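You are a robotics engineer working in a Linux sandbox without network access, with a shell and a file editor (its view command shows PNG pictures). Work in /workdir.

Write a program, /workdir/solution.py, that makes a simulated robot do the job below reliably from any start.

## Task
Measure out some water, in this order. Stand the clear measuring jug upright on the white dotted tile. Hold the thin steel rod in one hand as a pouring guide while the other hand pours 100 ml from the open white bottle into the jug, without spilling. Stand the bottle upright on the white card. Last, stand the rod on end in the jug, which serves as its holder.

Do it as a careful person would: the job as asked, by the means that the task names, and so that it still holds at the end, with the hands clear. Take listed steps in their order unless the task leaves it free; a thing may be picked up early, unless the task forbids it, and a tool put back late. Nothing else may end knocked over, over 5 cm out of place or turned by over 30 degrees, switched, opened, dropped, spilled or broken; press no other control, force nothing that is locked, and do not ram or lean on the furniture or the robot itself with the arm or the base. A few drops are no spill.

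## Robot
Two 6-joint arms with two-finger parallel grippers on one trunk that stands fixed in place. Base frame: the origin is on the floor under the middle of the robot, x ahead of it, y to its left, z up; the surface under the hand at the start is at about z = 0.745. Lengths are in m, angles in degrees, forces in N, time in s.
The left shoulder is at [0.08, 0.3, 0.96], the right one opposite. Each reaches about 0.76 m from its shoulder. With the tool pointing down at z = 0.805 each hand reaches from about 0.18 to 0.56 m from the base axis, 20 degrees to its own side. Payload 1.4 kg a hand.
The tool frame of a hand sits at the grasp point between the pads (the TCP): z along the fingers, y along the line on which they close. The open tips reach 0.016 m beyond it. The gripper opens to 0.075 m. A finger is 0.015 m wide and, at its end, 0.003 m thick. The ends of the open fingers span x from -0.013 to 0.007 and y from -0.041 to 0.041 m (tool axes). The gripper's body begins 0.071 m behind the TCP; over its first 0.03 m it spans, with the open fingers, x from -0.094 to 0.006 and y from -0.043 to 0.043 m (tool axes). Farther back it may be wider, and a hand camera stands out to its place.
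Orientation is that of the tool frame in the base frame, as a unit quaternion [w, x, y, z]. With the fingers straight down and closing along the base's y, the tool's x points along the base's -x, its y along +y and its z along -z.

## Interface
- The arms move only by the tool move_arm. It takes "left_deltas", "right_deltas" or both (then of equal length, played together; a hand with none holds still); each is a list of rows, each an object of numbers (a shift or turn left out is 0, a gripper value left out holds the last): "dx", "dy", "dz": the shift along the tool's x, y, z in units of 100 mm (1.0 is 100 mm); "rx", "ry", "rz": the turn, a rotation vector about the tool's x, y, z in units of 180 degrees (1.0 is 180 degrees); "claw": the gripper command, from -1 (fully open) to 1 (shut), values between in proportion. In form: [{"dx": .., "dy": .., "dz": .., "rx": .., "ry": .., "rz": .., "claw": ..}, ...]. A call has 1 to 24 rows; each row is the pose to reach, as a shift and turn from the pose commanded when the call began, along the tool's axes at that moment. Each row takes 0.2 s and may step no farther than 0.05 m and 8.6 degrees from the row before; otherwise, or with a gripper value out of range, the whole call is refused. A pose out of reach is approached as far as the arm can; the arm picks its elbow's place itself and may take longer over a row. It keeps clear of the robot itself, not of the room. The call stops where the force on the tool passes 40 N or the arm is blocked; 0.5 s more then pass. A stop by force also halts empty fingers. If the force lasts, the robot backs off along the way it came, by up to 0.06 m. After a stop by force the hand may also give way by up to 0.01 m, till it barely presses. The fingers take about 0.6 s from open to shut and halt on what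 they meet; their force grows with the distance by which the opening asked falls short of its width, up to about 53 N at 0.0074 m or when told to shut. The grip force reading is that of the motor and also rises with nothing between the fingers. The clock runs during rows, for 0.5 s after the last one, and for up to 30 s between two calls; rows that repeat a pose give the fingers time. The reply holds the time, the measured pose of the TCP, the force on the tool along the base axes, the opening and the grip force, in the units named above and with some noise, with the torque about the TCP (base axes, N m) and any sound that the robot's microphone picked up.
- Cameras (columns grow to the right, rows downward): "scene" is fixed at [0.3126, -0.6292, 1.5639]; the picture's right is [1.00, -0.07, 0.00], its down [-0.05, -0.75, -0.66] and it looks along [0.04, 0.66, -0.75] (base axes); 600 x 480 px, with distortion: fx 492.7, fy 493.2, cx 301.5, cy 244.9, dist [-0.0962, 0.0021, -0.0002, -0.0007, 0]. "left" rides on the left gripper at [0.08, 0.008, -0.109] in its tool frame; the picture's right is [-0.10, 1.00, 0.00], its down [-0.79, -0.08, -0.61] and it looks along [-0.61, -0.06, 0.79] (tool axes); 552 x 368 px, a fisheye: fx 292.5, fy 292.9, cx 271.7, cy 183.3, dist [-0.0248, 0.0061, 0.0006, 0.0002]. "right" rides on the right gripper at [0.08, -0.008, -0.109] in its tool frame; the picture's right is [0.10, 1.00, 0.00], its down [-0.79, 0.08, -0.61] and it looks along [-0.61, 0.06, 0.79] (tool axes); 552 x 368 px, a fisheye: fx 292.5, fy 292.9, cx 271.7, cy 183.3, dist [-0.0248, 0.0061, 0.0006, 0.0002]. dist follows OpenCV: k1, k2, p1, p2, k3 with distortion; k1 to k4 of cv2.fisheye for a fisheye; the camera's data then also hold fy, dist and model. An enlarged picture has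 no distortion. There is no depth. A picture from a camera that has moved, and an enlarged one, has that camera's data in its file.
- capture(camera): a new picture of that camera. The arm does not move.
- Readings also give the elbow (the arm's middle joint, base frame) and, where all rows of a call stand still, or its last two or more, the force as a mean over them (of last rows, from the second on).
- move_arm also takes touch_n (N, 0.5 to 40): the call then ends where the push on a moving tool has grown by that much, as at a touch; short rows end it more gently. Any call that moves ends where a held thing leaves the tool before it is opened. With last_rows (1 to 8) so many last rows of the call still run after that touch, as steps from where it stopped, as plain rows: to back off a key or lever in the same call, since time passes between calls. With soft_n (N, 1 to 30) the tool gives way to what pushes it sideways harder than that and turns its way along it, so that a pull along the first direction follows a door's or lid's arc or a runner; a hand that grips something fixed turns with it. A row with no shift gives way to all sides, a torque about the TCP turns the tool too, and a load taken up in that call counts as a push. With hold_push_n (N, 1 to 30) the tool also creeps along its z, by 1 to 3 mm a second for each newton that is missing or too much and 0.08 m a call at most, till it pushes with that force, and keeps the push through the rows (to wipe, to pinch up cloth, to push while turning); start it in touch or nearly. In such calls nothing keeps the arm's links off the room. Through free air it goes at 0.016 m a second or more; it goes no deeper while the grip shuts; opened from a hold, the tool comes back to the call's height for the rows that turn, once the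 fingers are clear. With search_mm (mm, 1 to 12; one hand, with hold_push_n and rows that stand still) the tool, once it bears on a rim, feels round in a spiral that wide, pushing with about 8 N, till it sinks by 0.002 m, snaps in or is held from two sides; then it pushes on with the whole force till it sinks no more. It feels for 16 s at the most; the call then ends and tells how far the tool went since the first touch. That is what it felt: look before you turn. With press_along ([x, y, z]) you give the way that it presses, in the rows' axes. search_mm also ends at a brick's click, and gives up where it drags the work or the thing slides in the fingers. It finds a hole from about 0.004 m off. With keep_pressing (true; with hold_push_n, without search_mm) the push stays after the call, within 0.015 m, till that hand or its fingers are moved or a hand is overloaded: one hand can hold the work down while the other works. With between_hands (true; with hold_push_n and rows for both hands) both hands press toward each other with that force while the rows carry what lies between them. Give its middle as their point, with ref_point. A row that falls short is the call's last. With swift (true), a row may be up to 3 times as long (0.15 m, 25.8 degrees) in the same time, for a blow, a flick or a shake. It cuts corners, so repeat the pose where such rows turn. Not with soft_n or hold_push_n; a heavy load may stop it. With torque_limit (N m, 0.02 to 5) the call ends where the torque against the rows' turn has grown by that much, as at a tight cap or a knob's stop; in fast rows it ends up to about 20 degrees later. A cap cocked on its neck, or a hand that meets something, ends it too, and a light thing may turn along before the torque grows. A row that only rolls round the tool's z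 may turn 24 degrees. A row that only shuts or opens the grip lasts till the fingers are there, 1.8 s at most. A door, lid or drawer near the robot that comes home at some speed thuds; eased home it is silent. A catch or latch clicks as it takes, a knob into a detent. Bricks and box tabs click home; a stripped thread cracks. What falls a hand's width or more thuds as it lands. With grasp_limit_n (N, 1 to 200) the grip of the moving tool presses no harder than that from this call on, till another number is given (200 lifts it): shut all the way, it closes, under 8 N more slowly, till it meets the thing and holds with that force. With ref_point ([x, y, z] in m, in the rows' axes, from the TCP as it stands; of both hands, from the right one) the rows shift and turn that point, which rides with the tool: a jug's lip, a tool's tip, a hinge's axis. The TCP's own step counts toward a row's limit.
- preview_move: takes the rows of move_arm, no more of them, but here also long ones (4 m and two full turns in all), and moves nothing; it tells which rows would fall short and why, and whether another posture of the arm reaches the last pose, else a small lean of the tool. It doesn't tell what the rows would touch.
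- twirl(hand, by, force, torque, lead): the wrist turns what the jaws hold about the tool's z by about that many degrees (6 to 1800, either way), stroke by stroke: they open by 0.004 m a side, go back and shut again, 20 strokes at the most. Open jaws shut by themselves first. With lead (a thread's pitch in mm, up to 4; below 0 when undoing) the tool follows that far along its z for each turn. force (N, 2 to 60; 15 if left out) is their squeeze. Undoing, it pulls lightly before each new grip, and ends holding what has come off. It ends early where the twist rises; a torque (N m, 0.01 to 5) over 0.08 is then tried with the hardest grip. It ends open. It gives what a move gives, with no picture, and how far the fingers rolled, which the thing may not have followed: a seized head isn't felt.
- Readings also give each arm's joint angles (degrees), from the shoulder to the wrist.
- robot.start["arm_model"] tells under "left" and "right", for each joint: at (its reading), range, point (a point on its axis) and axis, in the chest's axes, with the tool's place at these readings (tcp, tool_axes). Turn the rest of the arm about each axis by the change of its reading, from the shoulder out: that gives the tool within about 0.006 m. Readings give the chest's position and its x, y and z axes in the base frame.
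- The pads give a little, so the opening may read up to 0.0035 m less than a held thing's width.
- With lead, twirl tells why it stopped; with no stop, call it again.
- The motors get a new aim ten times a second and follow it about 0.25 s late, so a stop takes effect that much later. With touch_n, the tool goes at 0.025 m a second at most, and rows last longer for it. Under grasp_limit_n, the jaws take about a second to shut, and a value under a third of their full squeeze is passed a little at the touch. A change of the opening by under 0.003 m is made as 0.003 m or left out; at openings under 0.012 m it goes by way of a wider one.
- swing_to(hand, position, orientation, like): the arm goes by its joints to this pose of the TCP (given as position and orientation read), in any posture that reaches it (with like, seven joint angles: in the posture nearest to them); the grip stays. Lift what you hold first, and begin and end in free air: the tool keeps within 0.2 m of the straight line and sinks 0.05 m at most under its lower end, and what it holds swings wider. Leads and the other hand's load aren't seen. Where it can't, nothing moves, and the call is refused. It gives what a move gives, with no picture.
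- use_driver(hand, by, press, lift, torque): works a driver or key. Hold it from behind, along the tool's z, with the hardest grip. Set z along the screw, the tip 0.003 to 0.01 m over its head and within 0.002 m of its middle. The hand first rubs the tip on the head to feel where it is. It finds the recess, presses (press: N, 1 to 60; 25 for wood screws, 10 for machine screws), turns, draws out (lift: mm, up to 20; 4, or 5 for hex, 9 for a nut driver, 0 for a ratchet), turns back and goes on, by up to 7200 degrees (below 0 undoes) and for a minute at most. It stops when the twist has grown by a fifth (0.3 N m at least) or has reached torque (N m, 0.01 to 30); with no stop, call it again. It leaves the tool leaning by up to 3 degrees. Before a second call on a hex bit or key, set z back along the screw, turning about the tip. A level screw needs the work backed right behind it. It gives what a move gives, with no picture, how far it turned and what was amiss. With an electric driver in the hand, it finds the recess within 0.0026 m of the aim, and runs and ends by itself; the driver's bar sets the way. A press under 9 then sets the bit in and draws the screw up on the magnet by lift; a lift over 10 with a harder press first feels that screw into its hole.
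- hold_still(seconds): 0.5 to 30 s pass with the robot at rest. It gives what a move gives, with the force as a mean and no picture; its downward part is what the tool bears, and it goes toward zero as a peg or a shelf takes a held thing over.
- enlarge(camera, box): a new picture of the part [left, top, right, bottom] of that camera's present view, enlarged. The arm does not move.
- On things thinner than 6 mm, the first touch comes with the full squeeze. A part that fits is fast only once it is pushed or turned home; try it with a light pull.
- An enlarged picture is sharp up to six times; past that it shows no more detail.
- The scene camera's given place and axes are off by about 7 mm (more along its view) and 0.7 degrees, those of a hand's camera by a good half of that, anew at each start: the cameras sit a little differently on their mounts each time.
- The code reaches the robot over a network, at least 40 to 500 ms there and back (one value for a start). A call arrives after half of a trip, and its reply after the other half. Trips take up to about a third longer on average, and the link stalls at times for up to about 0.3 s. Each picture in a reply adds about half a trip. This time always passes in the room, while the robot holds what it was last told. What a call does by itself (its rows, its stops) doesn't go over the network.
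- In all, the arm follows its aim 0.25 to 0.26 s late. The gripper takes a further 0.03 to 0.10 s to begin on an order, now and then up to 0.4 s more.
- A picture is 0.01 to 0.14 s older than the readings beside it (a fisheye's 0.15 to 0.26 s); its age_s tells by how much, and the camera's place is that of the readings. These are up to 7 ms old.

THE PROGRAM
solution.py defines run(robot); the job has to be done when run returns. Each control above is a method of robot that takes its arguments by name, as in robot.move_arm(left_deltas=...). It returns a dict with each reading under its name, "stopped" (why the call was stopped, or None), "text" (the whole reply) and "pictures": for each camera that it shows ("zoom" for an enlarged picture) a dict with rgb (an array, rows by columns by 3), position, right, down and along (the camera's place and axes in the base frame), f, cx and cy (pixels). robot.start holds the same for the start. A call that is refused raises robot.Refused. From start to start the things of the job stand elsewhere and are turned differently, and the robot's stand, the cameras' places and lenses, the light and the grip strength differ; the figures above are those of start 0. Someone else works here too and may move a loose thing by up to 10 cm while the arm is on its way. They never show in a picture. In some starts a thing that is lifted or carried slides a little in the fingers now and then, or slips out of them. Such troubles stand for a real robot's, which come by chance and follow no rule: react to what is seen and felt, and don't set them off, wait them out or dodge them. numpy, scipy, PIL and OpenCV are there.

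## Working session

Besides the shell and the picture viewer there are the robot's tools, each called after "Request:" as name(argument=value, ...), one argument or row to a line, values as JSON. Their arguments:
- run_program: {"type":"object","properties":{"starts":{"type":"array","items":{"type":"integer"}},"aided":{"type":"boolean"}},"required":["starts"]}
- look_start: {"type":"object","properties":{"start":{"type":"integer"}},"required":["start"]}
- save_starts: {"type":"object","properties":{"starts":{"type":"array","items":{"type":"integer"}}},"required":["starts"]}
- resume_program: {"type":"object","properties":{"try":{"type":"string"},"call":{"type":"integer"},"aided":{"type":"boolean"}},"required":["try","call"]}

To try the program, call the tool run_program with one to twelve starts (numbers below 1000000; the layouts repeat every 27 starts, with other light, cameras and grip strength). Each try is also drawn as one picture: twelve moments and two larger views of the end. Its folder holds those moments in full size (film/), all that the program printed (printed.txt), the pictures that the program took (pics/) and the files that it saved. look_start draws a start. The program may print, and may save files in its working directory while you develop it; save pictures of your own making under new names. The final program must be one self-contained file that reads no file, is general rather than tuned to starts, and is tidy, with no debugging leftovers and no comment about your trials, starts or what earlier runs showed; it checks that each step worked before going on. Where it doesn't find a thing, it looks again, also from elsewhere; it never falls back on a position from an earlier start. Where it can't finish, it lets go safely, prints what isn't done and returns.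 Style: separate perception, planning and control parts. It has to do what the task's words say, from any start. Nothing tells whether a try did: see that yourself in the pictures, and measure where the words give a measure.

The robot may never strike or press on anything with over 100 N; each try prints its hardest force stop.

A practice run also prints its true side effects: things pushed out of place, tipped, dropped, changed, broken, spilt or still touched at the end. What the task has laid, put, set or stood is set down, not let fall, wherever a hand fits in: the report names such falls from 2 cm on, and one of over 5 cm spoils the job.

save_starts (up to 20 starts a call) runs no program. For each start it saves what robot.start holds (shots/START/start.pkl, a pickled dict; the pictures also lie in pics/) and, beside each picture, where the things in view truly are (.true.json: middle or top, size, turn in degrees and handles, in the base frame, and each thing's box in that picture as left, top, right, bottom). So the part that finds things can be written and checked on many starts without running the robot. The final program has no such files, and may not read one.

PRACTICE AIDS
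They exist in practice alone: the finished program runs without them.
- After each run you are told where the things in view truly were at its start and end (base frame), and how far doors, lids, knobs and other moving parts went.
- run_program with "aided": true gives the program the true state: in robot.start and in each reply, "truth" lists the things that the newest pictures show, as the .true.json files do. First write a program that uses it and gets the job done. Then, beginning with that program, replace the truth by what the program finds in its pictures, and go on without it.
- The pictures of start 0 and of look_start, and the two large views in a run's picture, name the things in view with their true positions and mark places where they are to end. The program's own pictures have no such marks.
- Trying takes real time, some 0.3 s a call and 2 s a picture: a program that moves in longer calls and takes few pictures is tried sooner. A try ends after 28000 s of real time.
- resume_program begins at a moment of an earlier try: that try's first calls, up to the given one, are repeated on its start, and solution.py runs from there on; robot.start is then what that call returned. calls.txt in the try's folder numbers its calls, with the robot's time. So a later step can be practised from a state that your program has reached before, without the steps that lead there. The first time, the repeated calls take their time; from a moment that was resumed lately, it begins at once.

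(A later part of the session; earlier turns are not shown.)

Request:
run_program(
  starts=[59,76,73,29,28,30,33,35],
  aided=true,
)

```text
start 59: the program ran to its end; ended at 585 s after 260 calls; force stops 0; side effects: none; picture: runs/024_start59/film.png
truly, at the start (base frame, m): measuring jug middle [0.588, 0.061, 0.817], turned 9.0 degrees; calibration tile middle [0.335, -0.047, 0.753], turned 39.0 degrees; extension bar middle [0.393, 0.294, 0.754], turned 0.0 degrees; water bottle middle [0.475, -0.201, 0.839], turned 2.0 degrees; index card middle [0.594, -0.19, 0.746], turned -50.0 degrees; bottle cap middle [0.58, 0.32, 0.753], turned 0.0 degrees
truly, at the end (base frame, m): measuring jug middle [0.588, 0.061, 0.817], turned 9.0 degrees; calibration tile middle [0.335, -0.047, 0.753], turned 39.0 degrees; extension bar middle [0.357, 0.3, 0.754], turned -61.0 degrees; water bottle middle [0.475, -0.201, 0.839], turned 2.0 degrees; index card middle [0.594, -0.19, 0.746], turned -50.0 degrees; bottle cap middle [0.58, 0.32, 0.753], turned 0.0 degrees
truly, parts that move: right wall cupboard door turns from 0 (shut) to 108 (open) degrees: 0 at the start, 0 to 0 on the way, 0 at the end
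4]
[155 t328 v66] find rod 4 0.54 err [ 2.  1. -2.] yaw -60/-59 tilt 91.6/11
[156 t332 v66] grip left (0.03,) 0.03 0.0 [-2.2, -1.3, -0.8]
[158 t335 v67] find rod 1 0.38 err [ 7. -2. -2.] yaw -59/-59 tilt 91.6/11
[158 t335 v67] still there rod True
[162 t344 v67] grip left (0,) 0.0103 55.7 [0.0, 0.8, 1.9]
[163 t345 v67] grip left (0, 1.5) 0.0108 5.5 [-2.1, 2.2, 1.5]
[164 t347 v67]   pinch 0.0108 6.1
[167 t355 v67]   before firm grip 0.0108 5.3
[168 t357 v67] grip left (0,) 0.0105 55.7 [-1.6, 1.3, -1.4]
[180 t386 v72] in hand rod 0.34 change [9.7 2.5 1.9] [-0.9  4.2  0.2] err [ 1. -1. -2.] yaw 148/145 tilt 19.6/111
[180 t386 v72] == done take_rod
SWING OK
[183 t400 v72] grip left (0, 1.5) 0.0108 5.7 [-0.8, 1.0, 0.2]
[185 t407 v72] grip left (0.03,) 0.03 0.2 [-2.4, 0.7, 2.0]
[192 t417 v76] find rod 4 0.45 err [-1. -1. -2.] yaw -63/-59 tilt 91.6/11
[193 t422 v76] grip left (0.03,) 0.03 0.0 [-2.5, 2.5, 0.0]
[195 t424 v77] find rod 1 0.44 err [ 6. -6. -2.] yaw 120/-59 tilt 91.6/11
[195 t424 v77] still there rod True
[199 t433 v77] grip left (0,) 0.01 55.8 [0.7, -0.1, 2.4]
[200 t435 v77] grip left (0, 1.5) 0.0108 5.8 [0.6, -0.5, 2.0]
[201 t436 v77]   pinch 0.0108 5.6
[203 t443 v77]   before firm grip 0.0108 5.9
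[204 t444 v77] grip left (0,) 0.0105 56.1 [-3.4, 1.4, 0.1]
[206 t448 v77]   settle left rod [0, 0, -7] [0, 0, 0]
[216 t474 v82] in hand rod 0.49 change [9.3 1.7 2.3] [-0.4  4.5  0.1] err [ 2. -0. -1.] yaw 146/144 tilt 19.7/111
[216 t474 v82] == done take_rod
SWING OK
[219 t487 v82] grip left (0, 1.5) 0.0108 5.7 [-3.3, 0.8, 0.3]
[221 t493 v82] grip left (0.03,) 0.03 0.1 [-0.6, 0.6, 1.7]
[228 t502 v86] find rod 4 0.45 err [-2. -1. -2.] yaw -62/-63 tilt 91.6/11
[229 t507 v86] grip left (0.03,) 0.03 0.1 [-4.0, 1.5, 1.1]
[231 t510 v87] find rod 1 0.46 err [-1.  6. -2.] yaw 117/-63 tilt 91.6/11
[231 t510 v87] still there rod True
[235 t519 v87] grip left (0,) 0.0103 55.9 [-2.3, 1.0, 1.8]
[236 t520 v87] grip left (0, 1.5) 0.0108 6.1 [-3.2, 0.9, 2.5]
[237 t522 v87]   pinch 0.0108 5.5
[239 t529 v87]   before firm grip 0.0108 5.8
[240 t530 v87] grip left (0,) 0.0105 55.9 [-3.3, 1.8, 0.5]
[242 t534 v87]   settle left rod [0, -1, -7] [1, -1, 0]
[253 t561 v92] in hand rod 0.45 change [10.3  0.8  2.7] [-0.3  4.6  0.1] err [ 1. -0. -1.] yaw 145/144 tilt 19.4/111
[253 t561 v92] == done take_rod
SWING OK
[257 t576 v92] grip left (0, 1.5) 0.0108 6.1 [-2.6, 1.0, 0.8]
[259 t583 v92] grip left (0.03,) 0.03 0.0 [-0.8, 1.2, 2.7]
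real time 744 cpu 66 calls 260 pictures 93 MB 511

start 76: the program ran to its end; ended at 463 s after 252 calls; force stops 0; side effects: none; picture: runs/024_start76/film.png
truly, at the start (base frame, m): measuring jug middle [0.568, -0.014, 0.817], turned -2.0 degrees; calibration tile middle [0.388, 0.106, 0.753], turned -79.0 degrees; extension bar middle [0.403, 0.274, 0.754], turned 71.0 degrees; water bottle middle [0.317, -0.229, 0.839], turned -28.0 degrees; index card middle [0.494, -0.184, 0.746], turned -16.0 degrees; bottle cap middle [0.58, 0.32, 0.753], turned 0.0 degrees
truly, at the end (base frame, m): measuring jug middle [0.568, -0.014, 0.817], turned -2.0 degrees; calibration tile middle [0.388, 0.106, 0.753], turned -79.0 degrees; extension bar middle [0.398, 0.262, 0.754], turned 71.0 degrees; water bottle middle [0.317, -0.229, 0.839], turned -28.0 degrees; index card middle [0.494, -0.184, 0.746], turned -16.0 degrees; bottle cap middle [0.58, 0.32, 0.753], turned 0.0 degrees
truly, parts that move: right wall cupboard door turns from 0 (shut) to 108 (open) degrees: 0 at the start, 0 to 0 on the way, 0 at the end
.9, -2.8, 0.3]
[138 t228 v62] find rod 1 0.35 err [-1. -6. -2.] yaw -112/72 tilt 91.6/0
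[138 t228 v62] still there rod True
[145 t238 v62] grip left (0,) 0.0103 51.9 [-2.2, 0.5, 4.0]
[146 t240 v62] grip left (0, 1.5) 0.0108 5.6 [-0.1, 0.6, 4.8]
[147 t241 v62]   pinch 0.0108 5.4
[149 t247 v62]   settle left rod [0, 3, -6] [0, 1, -1]
[149 t247 v62]   before firm grip 0.011 4.6
[150 t248 v62] grip left (0,) 0.0104 51.8 [-1.5, -0.9, -1.0]
[152 t251 v62]   settle left rod [1, 1, -8] [0, 0, -1]
[161 t272 v67] in hand rod 0.51 change [10.4 -1.2  1.5] [ 0.4  4.4 -0.1] err [ 1. -0.  1.] yaw 143/146 tilt 19.8/111
[161 t272 v67] == done take_rod
SWING OK
[165 t287 v67] grip left (0, 1.5) 0.0108 5.3 [2.9, 0.6, -0.2]
[167 t293 v67] grip left (0.03,) 0.0298 0.0 [-0.2, -1.7, 1.7]
[174 t303 v71] find rod 4 0.51 err [ 0. -0. -2.] yaw 71/72 tilt 91.6/0
[175 t306 v71] grip left (0.03,) 0.0298 0.1 [-1.9, -2.6, 1.5]
[177 t310 v72] find rod 1 0.36 err [ 1. -2. -2.] yaw -112/72 tilt 91.6/0
[177 t310 v72] still there rod True
[185 t322 v72] grip left (0,) 0.0103 52.4 [-3.8, -0.8, 4.3]
[186 t323 v72] grip left (0, 1.5) 0.0108 5.5 [-1.5, 0.0, 4.4]
[187 t325 v72]   pinch 0.0108 5.9
[190 t332 v72]   settle left rod [3, 1, -9] [-1, 0, -1]
[190 t332 v72]   before firm grip 0.011 4.8
[191 t333 v72] grip left (0,) 0.0104 52.1 [4.1, 0.7, -1.6]
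[202 t357 v77] in hand rod 0.45 change [ 9.9 -0.8  0.7] [ 0.1  4.7 -0. ] err [1. 1. 1.] yaw 144/145 tilt 19.3/111
[202 t357 v77] == done take_rod
SWING OK
[206 t370 v77] grip left (0, 1.5) 0.0108 5.0 [-1.7, 0.2, 1.6]
[208 t376 v77] grip left (0.03,) 0.0298 0.1 [-0.2, -0.7, 1.1]
[215 t383 v81] find rod 4 0.44 err [-0. -1. -2.] yaw 70/71 tilt 91.6/0
[216 t386 v81] grip left (0.03,) 0.0298 0.1 [-0.2, -0.2, 1.8]
[218 t388 v82] find rod 1 0.38 err [-2. -8. -2.] yaw -113/71 tilt 91.6/0
[218 t388 v82] still there rod True
[225 t399 v82] grip left (0,) 0.0101 52.0 [-0.1, -0.3, 4.9]
[226 t400 v82] grip left (0, 1.5) 0.011 5.6 [2.8, 0.7, 5.0]
[227 t402 v82]   pinch 0.011 5.4
[230 t409 v82]   settle left rod [1, 2, -8] [0, 0, -2]
[230 t409 v82]   before firm grip 0.0108 5.5
[231 t410 v82] grip left (0,) 0.0104 52.4 [-0.1, -0.6, -3.1]
[245 t441 v87] in hand rod 0.38 change [12.3  2.4  2. ] [-0.8  5.2  0.2] err [ 2.  2. -1.] yaw 146/145 tilt 19.1/111
[245 t441 v87] == done take_rod
SWING OK
[249 t455 v87] grip left (0, 1.5) 0.0108 5.5 [-1.5, -0.3, 0.0]
[251 t461 v87] grip left (0.03,) 0.0298 0.0 [0.2, -1.0, 1.7]
real time 623 cpu 56 calls 252 pictures 88 MB 491

start 73: the program ran to its end; ended at 496 s after 246 calls; force stops 0; side effects: none; picture: runs/024_start73/film.png
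truly, at the start (base frame, m): measuring jug middle [0.576, 0.16, 0.817], turned 47.0 degrees; calibration tile middle [0.336, 0.039, 0.753], turned -101.0 degrees; extension bar middle [0.345, 0.227, 0.754], turned 108.0 degrees; water bottle middle [0.41, -0.242, 0.839], turned -99.0 degrees; index card middle [0.519, -0.206, 0.746], turned 3.0 degrees; bottle cap middle [0.58, 0.32, 0.753], turned 0.0 degrees
truly, at the end (base frame, m): measuring jug middle [0.576, 0.16, 0.817], turned 47.0 degrees; calibration tile middle [0.336, 0.039, 0.753], turned -101.0 degrees; extension bar middle [0.354, 0.226, 0.754], turned 108.0 degrees; water bottle middle [0.41, -0.242, 0.839], turned -99.0 degrees; index card middle [0.519, -0.206, 0.746], turned 3.0 degrees; bottle cap middle [0.58, 0.32, 0.753], turned 0.0 degrees
truly, parts that move: right wall cupboard door turns from 0 (shut) to 108 (open) degrees: 0 at the start, 0 to 0 on the way, 0 at the end
4 t258 v61] grip left (0.03,) 0.0298 0.1 [3.3, -0.8, 0.7]
[136 t260 v62] find rod 1 0.40 err [ 0.  3. -2.] yaw 110/107 tilt 91.6/0
[136 t260 v62] still there rod True
[143 t272 v62] grip left (0,) 0.0102 59.9 [-0.2, -1.2, 10.8]
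[144 t274 v62] grip left (0, 1.5) 0.0109 6.1 [-0.1, -0.4, 10.3]
[145 t276 v62]   pinch 0.0109 6.0
[148 t284 v62]   settle left rod [-1, 1, -8] [-1, 0, -2]
[148 t284 v62]   before firm grip 0.0109 4.5
[149 t285 v62] grip left (0,) 0.0102 60.1 [-0.7, -0.6, -2.5]
[160 t307 v67] in hand rod 0.39 change [-7.3  2.2  3.8] [-1.1 -4.9  0.3] err [-3. -0. -1.] yaw 147/144 tilt 29.1/61
[160 t307 v67] == done take_rod
SWING OK
[163 t316 v67] grip left (0, 1.5) 0.0109 6.0 [-1.0, 0.2, 0.9]
[165 t323 v67] grip left (0.03,) 0.0298 0.0 [-1.7, -2.1, 3.8]
[172 t333 v71] find rod 4 0.47 err [-1.  1. -2.] yaw 107/107 tilt 91.6/0
[173 t337 v71] grip left (0.03,) 0.0298 0.1 [-2.4, 2.1, 0.5]
[175 t342 v72] find rod 1 0.39 err [ 0.  2. -2.] yaw 110/107 tilt 91.6/0
[175 t342 v72] still there rod True
[182 t354 v72] grip left (0,) 0.0102 60.4 [0.4, -1.0, 10.8]
[183 t355 v72] grip left (0, 1.5) 0.0109 5.6 [3.5, -1.7, 8.4]
[184 t357 v72]   pinch 0.0109 6.2
[187 t365 v72]   settle left rod [-1, 2, -9] [0, 0, 1]
[187 t365 v72]   before firm grip 0.0109 4.6
[188 t367 v72] grip left (0,) 0.0102 59.8 [1.5, -0.2, -2.6]
[200 t394 v77] in hand rod 0.40 change [-5.2  0.   3.6] [-0.1 -4.1  0. ] err [-5. -1. -1.] yaw 145/143 tilt 28.4/63
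[200 t394 v77] == done take_rod
SWING OK
[203 t402 v77] grip left (0, 1.5) 0.0109 6.4 [0.9, 0.9, 1.3]
[205 t409 v77] grip left (0.03,) 0.0298 0.1 [0.1, -1.3, 3.8]
[212 t419 v81] find rod 4 0.47 err [ 1.  1. -2.] yaw 109/106 tilt 91.6/0
[213 t423 v81] grip left (0.03,) 0.0298 0.0 [-4.6, 2.0, -0.1]
[215 t426 v82] find rod 1 0.39 err [ 2.  2. -2.] yaw 111/106 tilt 91.6/0
[215 t426 v82] still there rod True
[222 t438 v82] grip left (0,) 0.0102 59.6 [-0.4, -0.7, 9.1]
[223 t440 v82] grip left (0, 1.5) 0.0109 6.4 [-4.3, -0.6, 8.6]
[224 t442 v82]   pinch 0.0109 6.2
[227 t450 v82]   settle left rod [-2, 2, -8] [1, 0, 1]
[227 t450 v82]   before firm grip 0.0109 4.9
[228 t451 v82] grip left (0,) 0.0102 59.3 [1.9, 1.2, -0.5]
[240 t478 v87] in hand rod 0.41 change [-2.4  1.7  4.9] [-0.8 -2.4  0.2] err [-3. -1. -2.] yaw 146/144 tilt 26.6/64
[240 t478 v87] == done take_rod
SWING OK
[243 t487 v87] grip left (0, 1.5) 0.0109 6.1 [-0.2, -0.1, 3.0]
[245 t494 v87] grip left (0.03,) 0.0298 0.1 [-0.3, -0.8, 3.2]
real time 647 cpu 50 calls 246 pictures 88 MB 516

start 29: the program ran to its end; ended at 489 s after 256 calls; force stops 0; side effects: none; picture: runs/024_start29/film.png
truly, at the start (base frame, m): measuring jug middle [0.693, 0.128, 0.817], turned -102.0 degrees; calibration tile middle [0.419, -0.056, 0.753], turned -33.0 degrees; extension bar middle [0.493, 0.323, 0.754], turned 129.0 degrees; water bottle middle [0.37, -0.209, 0.839], turned -85.0 degrees; index card middle [0.63, -0.234, 0.746], turned 92.0 degrees; bottle cap middle [0.68, 0.32, 0.753], turned 0.0 degrees
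truly, at the end (base frame, m): measuring jug middle [0.693, 0.128, 0.817], turned -102.0 degrees; calibration tile middle [0.419, -0.056, 0.753], turned -33.0 degrees; extension bar middle [0.488, 0.306, 0.754], turned 124.0 degrees; water bottle middle [0.37, -0.209, 0.839], turned -85.0 degrees; index card middle [0.63, -0.234, 0.746], turned 92.0 degrees; bottle cap middle [0.68, 0.32, 0.753], turned 0.0 degrees
truly, parts that move: right wall cupboard door turns from 0 (shut) to 108 (open) degrees: 0 at the start, 0 to 0 on the way, 0 at the end
0
[140 t254 v65] grip left (0.03,) 0.0299 0.0 [-2.4, 1.9, 1.1]
[142 t257 v66] find rod 1 0.44 err [ 3.  4. -2.] yaw 129/129 tilt 91.6/0
[142 t257 v66] still there rod True
[150 t270 v66] grip left (0,) 0.0102 59.1 [3.5, 0.1, 5.0]
[151 t271 v66] grip left (0, 1.5) 0.0109 5.9 [2.9, 0.0, 4.5]
[152 t273 v66]   pinch 0.0109 5.8
[155 t281 v66]   settle left rod [-3, 1, -14] [0, 0, 0]
[155 t281 v66]   before firm grip 0.0109 5.0
[156 t282 v66] grip left (0,) 0.0101 58.9 [0.4, 0.7, -2.5]
[168 t307 v71] in hand rod 0.37 change [-3.8  2.3  1.8] [-0.8 -2.7  0.2] err [-1.  2. -1.] yaw 146/144 tilt 27.1/63
[168 t307 v71] == done take_rod
SWING OK
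[171 t316 v71] grip left (0, 1.5) 0.0109 6.3 [-0.2, 1.2, 1.1]
[173 t323 v71] grip left (0.03,) 0.0298 0.1 [-1.6, -0.6, 2.0]
[180 t333 v75] find rod 4 0.44 err [-3. -1. -2.] yaw 125/128 tilt 91.6/0
[181 t337 v75] grip left (0.03,) 0.0299 0.1 [-1.4, -1.1, 0.6]
[183 t341 v76] find rod 1 0.41 err [ 4. -2. -2.] yaw 128/128 tilt 91.6/0
[183 t341 v76] still there rod True
[191 t354 v76] grip left (0,) 0.0102 59.2 [0.1, 0.7, 5.0]
[192 t355 v76] grip left (0, 1.5) 0.0109 6.2 [5.1, 0.5, 4.6]
[193 t357 v76]   pinch 0.0109 5.9
[196 t365 v76]   settle left rod [-3, 0, -13] [-1, 0, -1]
[196 t365 v76]   before firm grip 0.0109 4.5
[197 t366 v76] grip left (0,) 0.0101 59.6 [4.7, 0.8, -3.1]
[207 t387 v81] in hand rod 0.48 change [-10.1   0.1   4.5] [-0.3 -5.   0.1] err [-2.  0. -0.] yaw 145/145 tilt 28.9/62
[207 t387 v81] == done take_rod
SWING OK
[210 t396 v81] grip left (0, 1.5) 0.0109 5.8 [0.2, -0.2, 1.0]
[212 t403 v81] grip left (0.03,) 0.0299 0.1 [-0.7, -1.2, 2.1]
[219 t411 v85] find rod 4 0.58 err [-3. -2. -2.] yaw 125/125 tilt 91.6/0
[220 t415 v85] grip left (0.03,) 0.0299 0.0 [-2.7, 2.7, 1.3]
[222 t418 v86] find rod 1 0.45 err [ 4. -3. -2.] yaw 127/125 tilt 91.6/0
[222 t418 v86] still there rod True
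[230 t431 v86] grip left (0,) 0.0101 59.2 [-1.6, -0.2, 5.2]
[231 t432 v86] grip left (0, 1.5) 0.0109 6.6 [1.1, -0.1, 5.6]
[232 t434 v86]   pinch 0.0109 6.1
[235 t442 v86]   settle left rod [-4, 1, -12] [0, 0, -1]
[235 t442 v86]   before firm grip 0.0109 4.6
[236 t444 v86] grip left (0,) 0.0101 58.9 [-0.5, 0.2, -2.7]
[250 t471 v92] in hand rod 0.44 change [-9.   1.6  3.2] [-0.6 -4.7  0.2] err [-2.  2. -0.] yaw 146/144 tilt 28.9/62
[250 t471 v92] == done take_rod
SWING OK
[253 t480 v92] grip left (0, 1.5) 0.0109 6.1 [2.3, 0.1, 2.0]
[255 t486 v92] grip left (0.03,) 0.0299 0.2 [-0.7, -1.5, 2.3]
real time 633 cpu 51 calls 256 pictures 93 MB 506

start 28: the program ran to its end; ended at 408 s after 247 calls; force stops 0; side effects: none; picture: runs/024_start28/film.png
truly, at the start (base frame, m): measuring jug middle [0.572, 0.129, 0.817], turned 175.0 degrees; calibration tile middle [0.337, -0.001, 0.753], turned -1.0 degrees; extension bar middle [0.362, 0.138, 0.754], turned -64.0 degrees; water bottle middle [0.406, -0.137, 0.839], turned 104.0 degrees; index card middle [0.587, -0.107, 0.746], turned -23.0 degrees; bottle cap middle [0.63, 0.32, 0.753], turned 0.0 degrees
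truly, at the end (base frame, m): measuring jug middle [0.572, 0.129, 0.817], turned 175.0 degrees; calibration tile middle [0.337, -0.001, 0.753], turned -1.0 degrees; extension bar middle [0.375, 0.183, 0.754], turned -102.0 degrees; water bottle middle [0.406, -0.137, 0.839], turned 104.0 degrees; index card middle [0.587, -0.107, 0.746], turned -23.0 degrees; bottle cap middle [0.63, 0.32, 0.753], turned 0.0 degrees
truly, parts that move: right wall cupboard door turns from 0 (shut) to 108 (open) degrees: 0 at the start, 0 to 0 on the way, 0 at the end
42 v66] find rod 4 0.44 err [ 1.  1. -2.] yaw -101/-102 tilt 91.6/0
[157 t245 v66] grip left (0.03,) 0.0297 0.0 [-2.1, 4.1, 0.9]
[159 t247 v67] find rod 1 0.37 err [ 2. -3. -2.] yaw 81/-102 tilt 91.6/0
[159 t247 v67] still there rod True
[167 t258 v67] grip left (0,) 0.0101 57.9 [-2.0, 0.4, 3.9]
[168 t260 v67] grip left (0, 1.5) 0.0109 5.7 [-1.4, -0.1, 4.0]
[169 t261 v67]   pinch 0.0109 6.3
[170 t261 v67]   [stop] move_arm: stopped in row 8 (left hand): the held thing left the tool; the commanded pose is now the measured one [([-34.0, 32.0, 103.0, 48.0, -1.0, 68.0], 'rod'), ([-7.0, -16.0, 114.0, 73.0, 6.0, -27.0], None)] 0.205
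SWING TROUBLE move_arm: stopped in row 8 (left hand): the held thing left the tool; the commanded pose is now the measured one
[171 t266 v67] grip left (0.03,) 0.0301 0.0 [0.0, -0.7, -0.1]
[180 t278 v71] find rod 4 0.51 err [ 0.  1. -2.] yaw -101/-101 tilt 91.6/11
[181 t281 v71] grip left (0.03,) 0.0301 0.1 [2.6, -1.5, 0.5]
[183 t285 v72] find rod 1 0.34 err [ 1. -7. -2.] yaw 81/-101 tilt 91.6/11
[183 t285 v72] still there rod True
[187 t291 v72] grip left (0,) 0.0101 58.1 [-1.3, 0.3, 2.0]
[188 t292 v72] grip left (0, 1.5) 0.0109 5.8 [0.4, -0.3, 1.6]
[189 t294 v72]   pinch 0.0109 5.6
[191 t300 v72]   before firm grip 0.0109 5.3
[192 t301 v72] grip left (0,) 0.0101 58.1 [1.8, -1.3, -1.3]
[205 t325 v77] in hand rod 0.44 change [11.3  0.9  2.3] [-0.4  4.1  0.1] err [ 0.  0. -0.] yaw 147/145 tilt 20.1/111
[205 t325 v77] == done take_rod
SWING OK
[208 t335 v77] grip left (0, 1.5) 0.0109 6.1 [0.5, 0.6, 1.4]
[210 t341 v77] grip left (0.03,) 0.0297 0.1 [0.4, 0.5, 2.1]
[217 t349 v81] find rod 4 0.53 err [ 1.  3. -2.] yaw -102/-102 tilt 91.6/11
[218 t352 v81] grip left (0.03,) 0.0297 0.0 [-3.0, 4.5, 1.0]
[220 t354 v82] find rod 1 0.34 err [ 2. -3. -2.] yaw 80/-102 tilt 91.6/11
[220 t354 v82] still there rod True
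[224 t361 v82] grip left (0,) 0.0101 58.0 [-0.7, 1.8, 1.5]
[225 t362 v82] grip left (0, 1.5) 0.0109 6.1 [-1.9, 0.4, 1.2]
[226 t364 v82]   pinch 0.0109 6.0
[228 t370 v82]   before firm grip 0.0109 5.5
[229 t371 v82] grip left (0,) 0.0105 58.2 [0.5, 0.2, -1.8]
[231 t373 v82]   settle left rod [0, 0, -6] [0, 0, -2]
[240 t390 v87] in hand rod 0.43 change [ 9.8 -0.9 -0.8] [ 0.1  5.  -0. ] err [-1. -2.  2.] yaw 146/145 tilt 19.7/110
[240 t390 v87] == done take_rod
SWING OK
[243 t400 v87] grip left (0, 1.5) 0.0109 6.1 [0.8, 0.7, 1.6]
[245 t406 v87] grip left (0.03,) 0.0297 0.0 [0.4, 1.4, 2.5]
real time 566 cpu 49 calls 246 pictures 88 MB 514

start 30: the program ran to its end; ended at 1063 s after 548 calls; force stops 0; side effects: extension bar on the floor; picture: runs/024_start30/film.png
truly, at the start (base frame, m): measuring jug middle [0.463, 0.044, 0.817], turned 127.0 degrees; calibration tile middle [0.258, -0.081, 0.753], turned 99.0 degrees; extension bar middle [0.26, 0.28, 0.754], turned 164.0 degrees; water bottle middle [0.389, -0.218, 0.839], turned 91.0 degrees; index card middle [0.533, -0.201, 0.746], turned -76.0 degrees; bottle cap middle [0.53, 0.32, 0.753], turned 0.0 degrees
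truly, at the end (base frame, m): measuring jug middle [0.463, 0.044, 0.817], turned 127.0 degrees; calibration tile middle [0.258, -0.081, 0.753], turned 99.0 degrees; extension bar middle [0.26, 0.482, 0.009], turned 65.0 degrees; water bottle middle [0.389, -0.218, 0.839], turned 91.0 degrees; index card middle [0.533, -0.201, 0.746], turned -76.0 degrees; bottle cap middle [0.53, 0.32, 0.753], turned 0.0 degrees
truly, parts that move: right wall cupboard door turns from 0 (shut) to 108 (open) degrees: 0 at the start, 0 to 0 on the way, 0 at the end; left wall cupboard door turns from 0 (shut) to 108 (open) degrees: 0 at the start, 0 to 0 on the way, 0 at the end
topped in row 6 (left hand): the held thing left the tool; the commanded pose is now the measured one
[148 t242 v64] grip left (0.03,) 0.03 0.0 [0.2, -0.8, -0.5]
[157 t255 v68] find rod 4 0.23 err [  -0. -284.  743.] yaw -83/65 tilt 91.6/11
[170 t279 v72] find rod 4 0.35 err [ 240. -754.  743.] yaw -178/65 tilt 91.6/11
[177 t290 v76] find rod 4 0.24 err [ 218. -836.  743.] yaw 90/65 tilt 91.6/11
[190 t313 v80] find rod 4 0.23 err [  35. -628.  743.] yaw 13/65 tilt 91.6/11
[211 t354 v88] find rod 8 0.33 err [  54. -869.  743.] yaw -70/65 tilt 91.6/11
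[219 t373 v92] find rod 4 0.19 err [ -44. -796.  743.] yaw -82/65 tilt 91.6/11
[231 t395 v96] find rod 4 0.25 err [  29. -628.  743.] yaw 10/65 tilt 91.6/11
[256 t454 v104] find rod 8 0.24 err [  25. -760.  743.] yaw 4/65 tilt 91.6/11
[288 t525 v116] find rod 12 0.27 err [270. -73. 743.] yaw 95/65 tilt 91.6/11
SWING TROUBLE the rod is not to be seen
[302 t545 v120] find rod 4 0.29 err [  80. -833.  743.] yaw -74/65 tilt 91.6/11
[309 t559 v124] find rod 4 0.28 err [  -3. -765.  743.] yaw 1/65 tilt 91.6/11
[315 t567 v128] find rod 4 0.22 err [   8. -764.  743.] yaw 0/65 tilt 91.6/11
[328 t594 v132] find rod 4 0.26 err [  85. -836.  743.] yaw 105/65 tilt 91.6/11
[354 t658 v140] find rod 8 0.23 err [   9. -760.  743.] yaw 173/65 tilt 91.6/11
[387 t732 v152] find rod 12 0.33 err [ 116. -869.  743.] yaw 98/65 tilt 91.6/11
[394 t743 v156] find rod 4 0.31 err [ 173. -803.  743.] yaw -57/65 tilt 91.6/11
[401 t760 v160] find rod 4 0.23 err [ 281. -804.  743.] yaw -29/65 tilt 91.6/11
SWING TROUBLE the rod is not where it seemed to be
[416 t786 v164] find rod 4 0.30 err [  73. -846.  743.] yaw -72/65 tilt 91.6/11
[423 t798 v168] find rod 4 0.28 err [  42. -763.  743.] yaw 1/65 tilt 91.6/11
[435 t820 v172] find rod 4 0.40 err [  96. -867.  743.] yaw 105/65 tilt 91.6/11
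[443 t838 v176] find rod 4 0.23 err [   7. -750.  743.] yaw -177/65 tilt 91.6/11
[456 t862 v180] find rod 4 0.24 err [ 169. -760.  743.] yaw -172/65 tilt 91.6/11
[483 t920 v189] find rod 8 0.25 err [  24. -761.  743.] yaw 1/65 tilt 91.6/11
[515 t995 v201] find rod 12 0.31 err [ 103. -882.  743.] yaw -75/65 tilt 91.6/11
[523 t1014 v205] find rod 4 0.21 err [  22. -764.  743.] yaw 180/65 tilt 91.6/11
[536 t1037 v209] find rod 4 0.28 err [  97. -835.  743.] yaw -84/65 tilt 91.6/11
[544 t1053 v213] find rod 4 0.26 err [   5. -763.  743.] yaw -0/65 tilt 91.6/11
SWING TROUBLE the rod is not where it seemed to be
real time 1122 cpu 129 calls 547 pictures 214 MB 500

start 33: the program ran to its end; ended at 476 s after 257 calls; force stops 0; side effects: none; picture: runs/024_start33/film.png
truly, at the start (base frame, m): measuring jug middle [0.55, 0.135, 0.817], turned -111.0 degrees; calibration tile middle [0.452, -0.06, 0.753], turned 7.0 degrees; extension bar middle [0.41, 0.32, 0.754], turned 113.0 degrees; water bottle middle [0.436, -0.221, 0.839], turned 175.0 degrees; index card middle [0.642, -0.145, 0.746], turned 33.0 degrees; bottle cap middle [0.63, 0.32, 0.753], turned 0.0 degrees
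truly, at the end (base frame, m): measuring jug middle [0.55, 0.135, 0.817], turned -111.0 degrees; calibration tile middle [0.452, -0.06, 0.753], turned 7.0 degrees; extension bar middle [0.399, 0.308, 0.754], turned 116.0 degrees; water bottle middle [0.436, -0.221, 0.839], turned 175.0 degrees; index card middle [0.642, -0.145, 0.746], turned 33.0 degrees; bottle cap middle [0.63, 0.32, 0.753], turned 0.0 degrees
truly, parts that move: right wall cupboard door turns from 0 (shut) to 108 (open) degrees: 0 at the start, 0 to 0 on the way, 0 at the end
0.3, 1.6]
[147 t252 v70] grip left (0, 1.5) 0.0111 5.3 [1.4, -0.2, 1.2]
[148 t254 v70]   pinch 0.0111 5.6
[151 t262 v70]   before firm grip 0.0108 5.0
[152 t263 v70] grip left (0,) 0.0102 52.1 [2.5, 0.5, -1.6]
[163 t284 v75] in hand rod 0.46 change [-10.4   0.5   4. ] [-0.4 -4.6  0.1] err [-1.  2.  0.] yaw 145/145 tilt 29.0/63
[163 t284 v75] == done take_rod
SWING OK
[166 t292 v75] grip left (0, 1.5) 0.0108 5.4 [0.4, -1.3, 1.7]
[168 t299 v75] grip left (0.03,) 0.03 0.2 [0.4, -1.2, 1.9]
[175 t307 v79] find rod 4 0.45 err [ 0. -3. -2.] yaw 119/121 tilt 91.6/0
[176 t311 v79] grip left (0.03,) 0.03 0.1 [-1.2, 1.9, 0.9]
[178 t314 v80] find rod 1 0.44 err [ 9. -6. -2.] yaw -60/121 tilt 91.6/0
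[178 t314 v80] still there rod True
[181 t320 v80] grip left (0,) 0.0102 51.8 [0.4, -0.5, 1.4]
[182 t321 v80] grip left (0, 1.5) 0.0108 5.3 [0.1, -0.4, 2.9]
[183 t323 v80]   pinch 0.0108 5.2
[186 t331 v80]   before firm grip 0.0108 4.1
[187 t332 v80] grip left (0,) 0.0102 52.5 [0.5, -0.7, -1.0]
[197 t353 v85] in hand rod 0.41 change [-8.7  1.6  6.5] [-0.2 -4.4  0. ] err [ 1.  3. -1.] yaw 145/145 tilt 28.9/62
[197 t353 v85] == done take_rod
SWING OK
[200 t361 v85] grip left (0, 1.5) 0.0108 5.0 [0.1, -0.6, 1.9]
[202 t368 v85] grip left (0.03,) 0.03 0.0 [0.5, -0.3, 2.2]
[209 t377 v89] find rod 4 0.50 err [ 2. -3. -2.] yaw 115/119 tilt 91.6/0
[210 t380 v89] grip left (0.03,) 0.03 0.1 [0.5, 0.7, 1.5]
[212 t383 v90] find rod 1 0.43 err [ 9.  4. -2.] yaw 119/119 tilt 91.6/0
[212 t383 v90] still there rod True
[216 t390 v90] grip left (0,) 0.0102 52.1 [-3.7, -0.9, 0.4]
[217 t392 v90] grip left (0, 1.5) 0.0108 5.5 [-0.5, -0.5, 2.2]
[218 t394 v90]   pinch 0.0108 5.4
[221 t401 v90]   before firm grip 0.0108 4.9
[222 t403 v90] grip left (0,) 0.0102 51.7 [-0.7, -0.5, -2.9]
[233 t423 v95] in hand rod 0.44 change [-7.9  0.5  2. ] [-0.4 -4.2  0.1] err [-0.  2.  0.] yaw 146/146 tilt 28.5/62
[233 t423 v95] == done take_rod
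SWING OK
[236 t432 v95] grip left (0, 1.5) 0.0108 5.1 [-1.4, -0.2, 0.4]
[238 t438 v95] grip left (0.03,) 0.03 0.2 [0.0, -0.5, 2.6]
[245 t447 v99] find rod 4 0.48 err [-4.  8. -2.] yaw -67/116 tilt 91.6/0
[245 t447 v99] rod shift True
[246 t452 v99] grip left (0.03,) 0.03 0.1 [2.7, -1.0, -1.5]
[249 t459 v100] find rod 1 0.51 err [ 9.  3. -2.] yaw 116/116 tilt 91.6/0
[249 t459 v100] still there rod False
[255 t468 v104] find rod 4 0.58 err [ 5. -0. -2.] yaw 115/116 tilt 91.6/0
SWING TROUBLE the rod is no longer where it was
real time 559 cpu 53 calls 257 pictures 105 MB 509

start 35: the program ran to its end; ended at 465 s after 251 calls; force stops 0; side effects: none; picture: runs/024_start35/film.png
truly, at the start (base frame, m): measuring jug middle [0.68, 0.06, 0.817], turned 169.0 degrees; calibration tile middle [0.472, -0.094, 0.753], turned -154.0 degrees; extension bar middle [0.469, 0.243, 0.754], turned 145.0 degrees; water bottle middle [0.511, -0.276, 0.839], turned -1.0 degrees; index card middle [0.755, -0.203, 0.746], turned 10.0 degrees; bottle cap middle [0.73, 0.27, 0.753], turned 0.0 degrees
truly, at the end (base frame, m): measuring jug middle [0.68, 0.06, 0.817], turned 169.0 degrees; calibration tile middle [0.472, -0.094, 0.753], turned -154.0 degrees; extension bar middle [0.42, 0.244, 0.753], turned 72.0 degrees; water bottle middle [0.511, -0.276, 0.839], turned -1.0 degrees; index card middle [0.755, -0.203, 0.746], turned 10.0 degrees; bottle cap middle [0.73, 0.27, 0.753], turned 0.0 degrees
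truly, parts that move: right wall cupboard door turns from 0 (shut) to 108 (open) degrees: 0 at the start, 0 to 0 on the way, 0 at the end
0]
[160 t284 v67] find rod 1 0.39 err [ 9. -8. -2.] yaw -101/80 tilt 91.6/0
[160 t284 v67] still there rod True
[164 t291 v67] grip left (0,) 0.0102 53.3 [0.8, 0.6, 2.8]
[165 t292 v67] grip left (0, 1.5) 0.0109 5.5 [-3.8, 0.8, 2.2]
[166 t294 v67]   pinch 0.0109 5.7
[168 t300 v67]   before firm grip 0.0109 5.1
[169 t301 v67] grip left (0,) 0.0105 52.6 [-3.6, -0.2, -1.0]
[171 t304 v67]   settle left rod [-1, 0, -6] [0, 0, -1]
[182 t328 v72] in hand rod 0.42 change [ 8.4  2.8 -0.2] [-0.4  4.7  0.1] err [6. 3. 0.] yaw 147/147 tilt 19.5/111
[182 t328 v72] == done take_rod
SWING OK
[185 t339 v72] grip left (0, 1.5) 0.0109 5.3 [-0.4, 0.7, 1.0]
[187 t345 v72] grip left (0.03,) 0.0298 0.2 [-0.6, -1.2, 2.2]
[194 t353 v76] find rod 4 0.42 err [ 5. -0. -2.] yaw 78/79 tilt 91.6/0
[195 t357 v76] grip left (0.03,) 0.0298 0.1 [1.3, -0.4, -0.3]
[197 t360 v77] find rod 1 0.40 err [  8. -10.  -2.] yaw -101/79 tilt 91.6/0
[197 t360 v77] still there rod True
[201 t367 v77] grip left (0,) 0.0102 53.4 [-0.2, 1.3, 2.3]
[202 t368 v77] grip left (0, 1.5) 0.0109 5.8 [-0.8, 0.9, 1.8]
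[203 t370 v77]   pinch 0.0109 5.8
[204 t370 v77]   [stop] move_arm: stopped in row 9 (left hand): the held thing left the tool; the commanded pose is now the measured one [([-0.0, 41.0, 83.0, 57.0, 0.0, -78.0], 'rod'), ([-6.0, -16.0, 112.0, 73.0, 5.0, -26.0], None)] 0.21
SWING TROUBLE move_arm: stopped in row 9 (left hand): the held thing left the tool; the commanded pose is now the measured one
[205 t375 v77] grip left (0.03,) 0.0301 0.0 [-0.4, 0.0, -0.8]
[214 t389 v81] find rod 4 0.46 err [ 3.  0. -2.] yaw 75/74 tilt 91.6/58
[220 t397 v85] find rod 4 0.36 err [ 2.  1. -2.] yaw 73/74 tilt 91.6/58
[221 t401 v85] grip left (0.03,) 0.0301 0.0 [4.0, -0.7, -0.3]
[223 t405 v86] find rod 1 0.33 err [  1. -12.  -2.] yaw -111/74 tilt 91.6/58
[223 t405 v86] still there rod True
[227 t412 v86] grip left (0,) 0.0105 53.1 [-2.7, -0.3, 1.5]
[228 t413 v86] grip left (0, 1.5) 0.0109 4.7 [-3.9, -0.2, 0.5]
[229 t415 v86]   pinch 0.0109 5.5
[231 t421 v86]   before firm grip 0.0109 5.5
[232 t422 v86] grip left (0,) 0.0105 53.0 [3.8, 0.9, -1.0]
[234 t425 v86]   settle left rod [0, 1, -7] [-1, 0, -2]
[244 t446 v91] in hand rod 0.44 change [ 9.1  2.3 -0.3] [-0.5  5.   0.1] err [ 6.  5. -0.] yaw 146/150 tilt 19.1/96
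[244 t446 v91] == done take_rod
SWING OK
[247 t457 v91] grip left (0, 1.5) 0.0109 5.3 [1.5, 0.6, 1.7]
[249 t463 v91] grip left (0.03,) 0.0298 0.0 [-1.5, -1.0, 0.8]
real time 585 cpu 51 calls 250 pictures 92 MB 520
```

```bash
cd /workdir && grep -c "SWING OK" runs/024_*/printed.txt; grep -E "TROUBLE" runs/024_*/printed.txt | cut -c1-150; head -40 runs/024_start30/printed.txt | cut -c1-200; ls runs/024_start30/film
```

```text
runs/024_start28/printed.txt:3
runs/024_start29/printed.txt:4
runs/024_start30/printed.txt:1
runs/024_start33/printed.txt:3
runs/024_start35/printed.txt:3
runs/024_start59/printed.txt:4
runs/024_start73/printed.txt:4
runs/024_start76/printed.txt:4
runs/024_start28/printed.txt:SWING TROUBLE move_arm: stopped in row 8 (left hand): the held thing left the tool; the commanded pose is now the measure
runs/024_start30/printed.txt:SWING TROUBLE move_arm: stopped in row 6 (left hand): the held thing left the tool; the commanded pose is now the measure
runs/024_start30/printed.txt:SWING TROUBLE the rod is not to be seen
runs/024_start30/printed.txt:SWING TROUBLE the rod is not where it seemed to be
runs/024_start30/printed.txt:SWING TROUBLE the rod is not where it seemed to be
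runs/024_start33/printed.txt:SWING TROUBLE the rod is no longer where it was
runs/024_start35/printed.txt:SWING TROUBLE move_arm: stopped in row 9 (left hand): the held thing left the tool; the commanded pose is now the measure
[91 t118 v49] calibrate 20 1.0 0.7
[91 t118 v49] tile [-0.0102  0.0004  0.    ] err [0. 0. 8.] yaw 100/99 tilt 0.0/0
[91 t118 v49] find bottle 26 0.65 err [-1.  0.  0.] yaw 0/91 tilt 0.0/0
[91 t118 v49] find card 26 0.75 err [-1.  0.  1.] yaw 104/-76 tilt 0.0/0
[91 t118 v49] find rod 26 0.46 err [-5. -6. -2.] yaw 159/164 tilt 91.6/0
[91 t118 v49] find jug 26 0.30 err [ 22. -12.   1.] yaw 0/127 tilt 0.0/0
[91 t118 v49]   turn err [-0. -0.  1.] yaw 126/127 tilt 0.0/0
[91 t118 v49] == done get_bearings
[97 t146 v53] find rod 4 0.52 err [-2. -0. -2.] yaw 165/164 tilt 91.6/0
[97 t146 v53] rod shift True
[98 t150 v53] grip left (0.03,) 0.0303 0.1 [-1.9, 2.3, 0.6]
[100 t155 v54] find rod 1 0.44 err [ 1. -0. -2.] yaw 166/164 tilt 91.6/0
[100 t155 v54] still there rod True
[103 t160 v54] grip left (0,) 0.0105 59.7 [0.7, -1.0, 3.1]
[115 t177 v54] grip left (0.03,) 0.0303 0.1 [-0.6, -0.2, 1.8]
[122 t185 v58] find rod 4 0.46 err [-3.  1. -2.] yaw 120/120 tilt 91.6/0
[123 t188 v58] grip left (0.03,) 0.0303 0.1 [-2.0, 2.0, -0.7]
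[125 t191 v59] find rod 1 0.43 err [ 1.  1. -2.] yaw 123/120 tilt 91.6/0
[125 t191 v59] still there rod True
[129 t198 v59] grip left (0,) 0.0102 60.0 [-2.6, 0.5, 5.1]
[130 t199 v59] grip left (0, 1.5) 0.0108 6.1 [-1.1, 0.5, 3.3]
[131 t200 v59]   pinch 0.0108 5.7
[133 t207 v59]   before firm grip 0.0108 4.9
[134 t208 v59] grip left (0,) 0.0102 60.4 [1.4, 0.7, -1.8]
[146 t234 v64] in hand rod 0.44 change [-8.  -2.5  2.8] [ 0.8 -4.7 -0.2] err [-7.  0.  1.] yaw 143/144 tilt 28.7/63
[146 t234 v64] == done take_rod
SWING OK
[147 t234 v64]   [stop] move_arm: stopped in row 6 (left hand): the held thing left the tool; the commanded pose is now the measured one [([8.0, -24.0, 133.0, 54.0, -38.0, 59.0], 'rod'), ([-7.0, -13.0
SWING TROUBLE move_arm: stopped in row 6 (left hand): the held thing left the tool; the commanded pose is now the measured one
[148 t242 v64] grip left (0.03,) 0.03 0.0 [0.2, -0.8, -0.5]
[157 t255 v68] find rod 4 0.23 err [  -0. -284.  743.] yaw -83/65 tilt 91.6/11
[170 t279 v72] find rod 4 0.35 err [ 240. -754.  743.] yaw -178/65 tilt 91.6/11
[177 t290 v76] find rod 4 0.24 err [ 218. -836.  743.] yaw 90/65 tilt 91.6/11
[190 t313 v80] find rod 4 0.23 err [  35. -628.  743.] yaw 13/65 tilt 91.6/11
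[211 t354 v88] find rod 8 0.33 err [  54. -869.  743.] yaw -70/65 tilt 91.6/11
[219 t373 v92] find rod 4 0.19 err [ -44. -796.  743.] yaw -82/65 tilt 91.6/11
[231 t395 v96] find rod 4 0.25 err [  29. -628.  743.] yaw 10/65 tilt 91.6/11
[256 t454 v104] find rod 8 0.24 err [  25. -760.  743.] yaw 4/65 tilt 91.6/11
[288 t525 v116] find rod 12 0.27 err [270. -73. 743.] yaw 95/65 tilt 91.6/11
SWING TROUBLE the rod is not to be seen
00_0s.png
01_38s.png
02_78s.png
03_103s.png
04_168s.png
05_239s.png
06_342s.png
07_481s.png
08_668s.png
09_781s.png
10_921s.png
11_1063s.png
```

View /workdir/runs/024_start30/film.png

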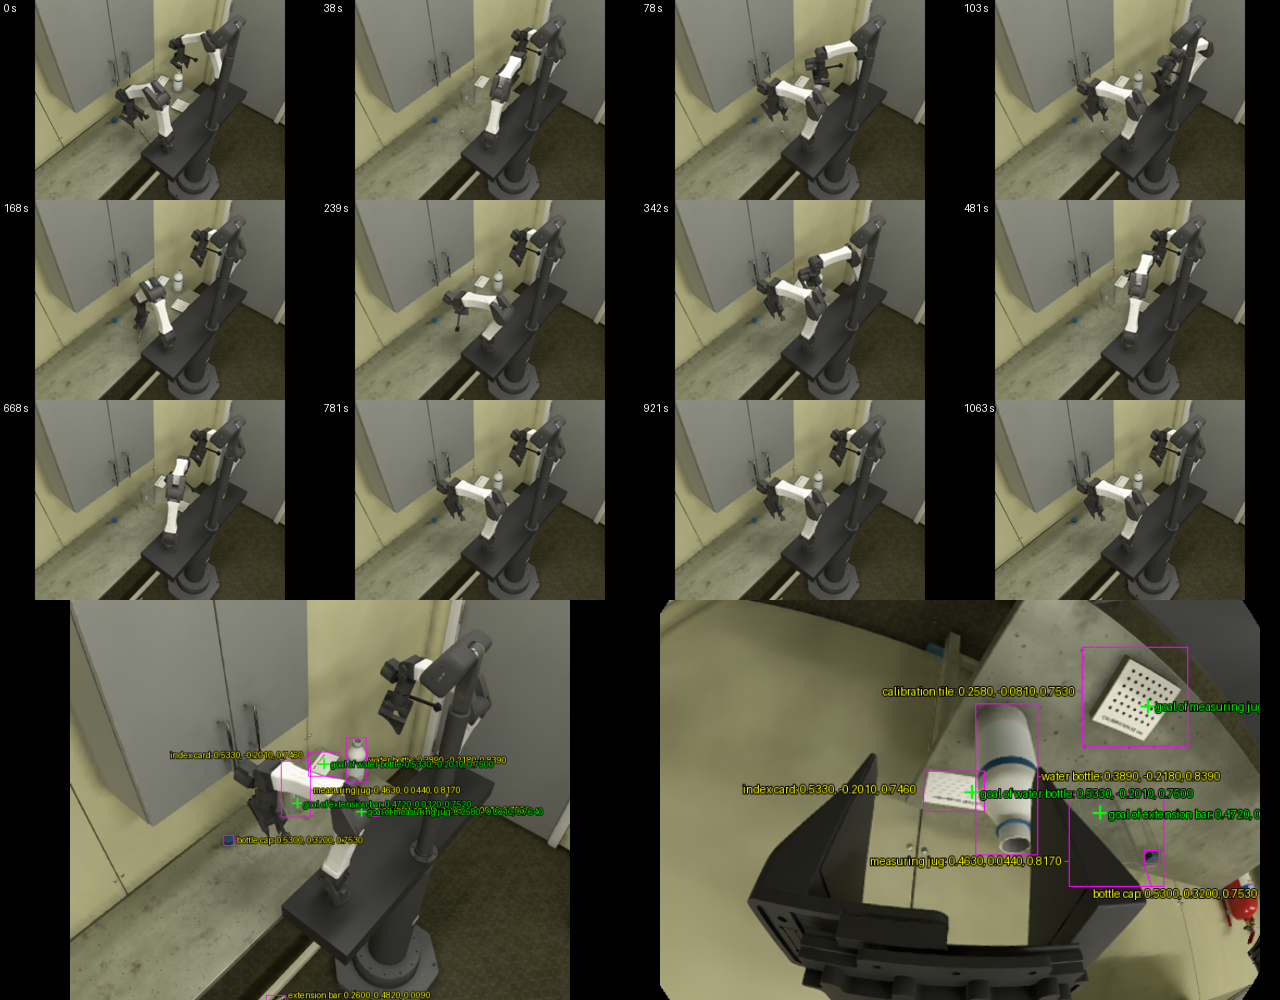

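```bash
cd /workdir && sed -n 144,150p runs/024_start30/calls.txt; grep "stop\]" runs/024_start30/printed.txt; grep -h "left the tool" runs/0*/printed.txt | grep "stop\]" | cut -c1-230; grep -l "left the tool" runs/0*/printed.txt
```

```text
144 228.7 s enlarge
145 234.4 s move_arm
146 234.5 s capture
147 239.4 s move_arm
148 240.5 s hold_still
149 242.2 s move_arm
150 244.0 s move_arm
[147 t234 v64]   [stop] move_arm: stopped in row 6 (left hand): the held thing left the tool; the commanded pose is now the measured one [([8.0, -24.0, 133.0, 54.0, -38.0, 59.0], 'rod'), ([-7.0, -13.0, 110.0, 72.0, 6.0, -26.0], None)] 0.07
  [stop] 23 move_arm stopped in row 6 (left hand): the held thing left the tool; the commanded pose is now the measured one
  [stop] 25 move_arm stopped in row 5 (left hand): the held thing left the tool; the commanded pose is now the measured one
[175 t266 v80]   [stop] move_arm: stopped in row 5 (left hand): the held thing left the tool; the commanded pose is now the measured one [([-24.0, 36.0, 107.0, 40.0, -1.0, 26.0], 'rod'), ([-7.0, -13.0, 111.0, 72.0, 5.0, -27.0], No
[193 t297 v85]   [stop] move_arm: stopped in row 3 (left hand): the held thing left the tool; the commanded pose is now the measured one [([-22.0, 34.0, 107.0, 39.0, -1.0, 21.0], 'rod'), ([-7.0, -13.0, 111.0, 72.0, 5.0, -27.0], No
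[241 t369 v95]   [stop] move_arm: stopped in row 8 (left hand): the held thing left the tool; the commanded pose is now the measured one [([-14.0, 27.0, 111.0, 44.0, -0.0, 64.0], 'rod'), ([-7.0, -13.0, 111.0, 72.0, 5.0, -27.0], No
[170 t261 v67]   [stop] move_arm: stopped in row 8 (left hand): the held thing left the tool; the commanded pose is now the measured one [([-34.0, 32.0, 103.0, 48.0, -1.0, 68.0], 'rod'), ([-7.0, -16.0, 114.0, 73.0, 6.0, -27.0], No
[147 t234 v64]   [stop] move_arm: stopped in row 6 (left hand): the held thing left the tool; the commanded pose is now the measured one [([8.0, -24.0, 133.0, 54.0, -38.0, 59.0], 'rod'), ([-7.0, -13.0, 110.0, 72.0, 6.0, -26.0], No
[204 t370 v77]   [stop] move_arm: stopped in row 9 (left hand): the held thing left the tool; the commanded pose is now the measured one [([-0.0, 41.0, 83.0, 57.0, 0.0, -78.0], 'rod'), ([-6.0, -16.0, 112.0, 73.0, 5.0, -26.0], None
runs/010_start0/printed.txt
runs/011_start0/printed.txt
runs/014_start0/printed.txt
runs/014_start15/printed.txt
runs/020_start45/printed.txt
runs/024_start28/printed.txt
runs/024_start30/printed.txt
runs/024_start35/printed.txt
```

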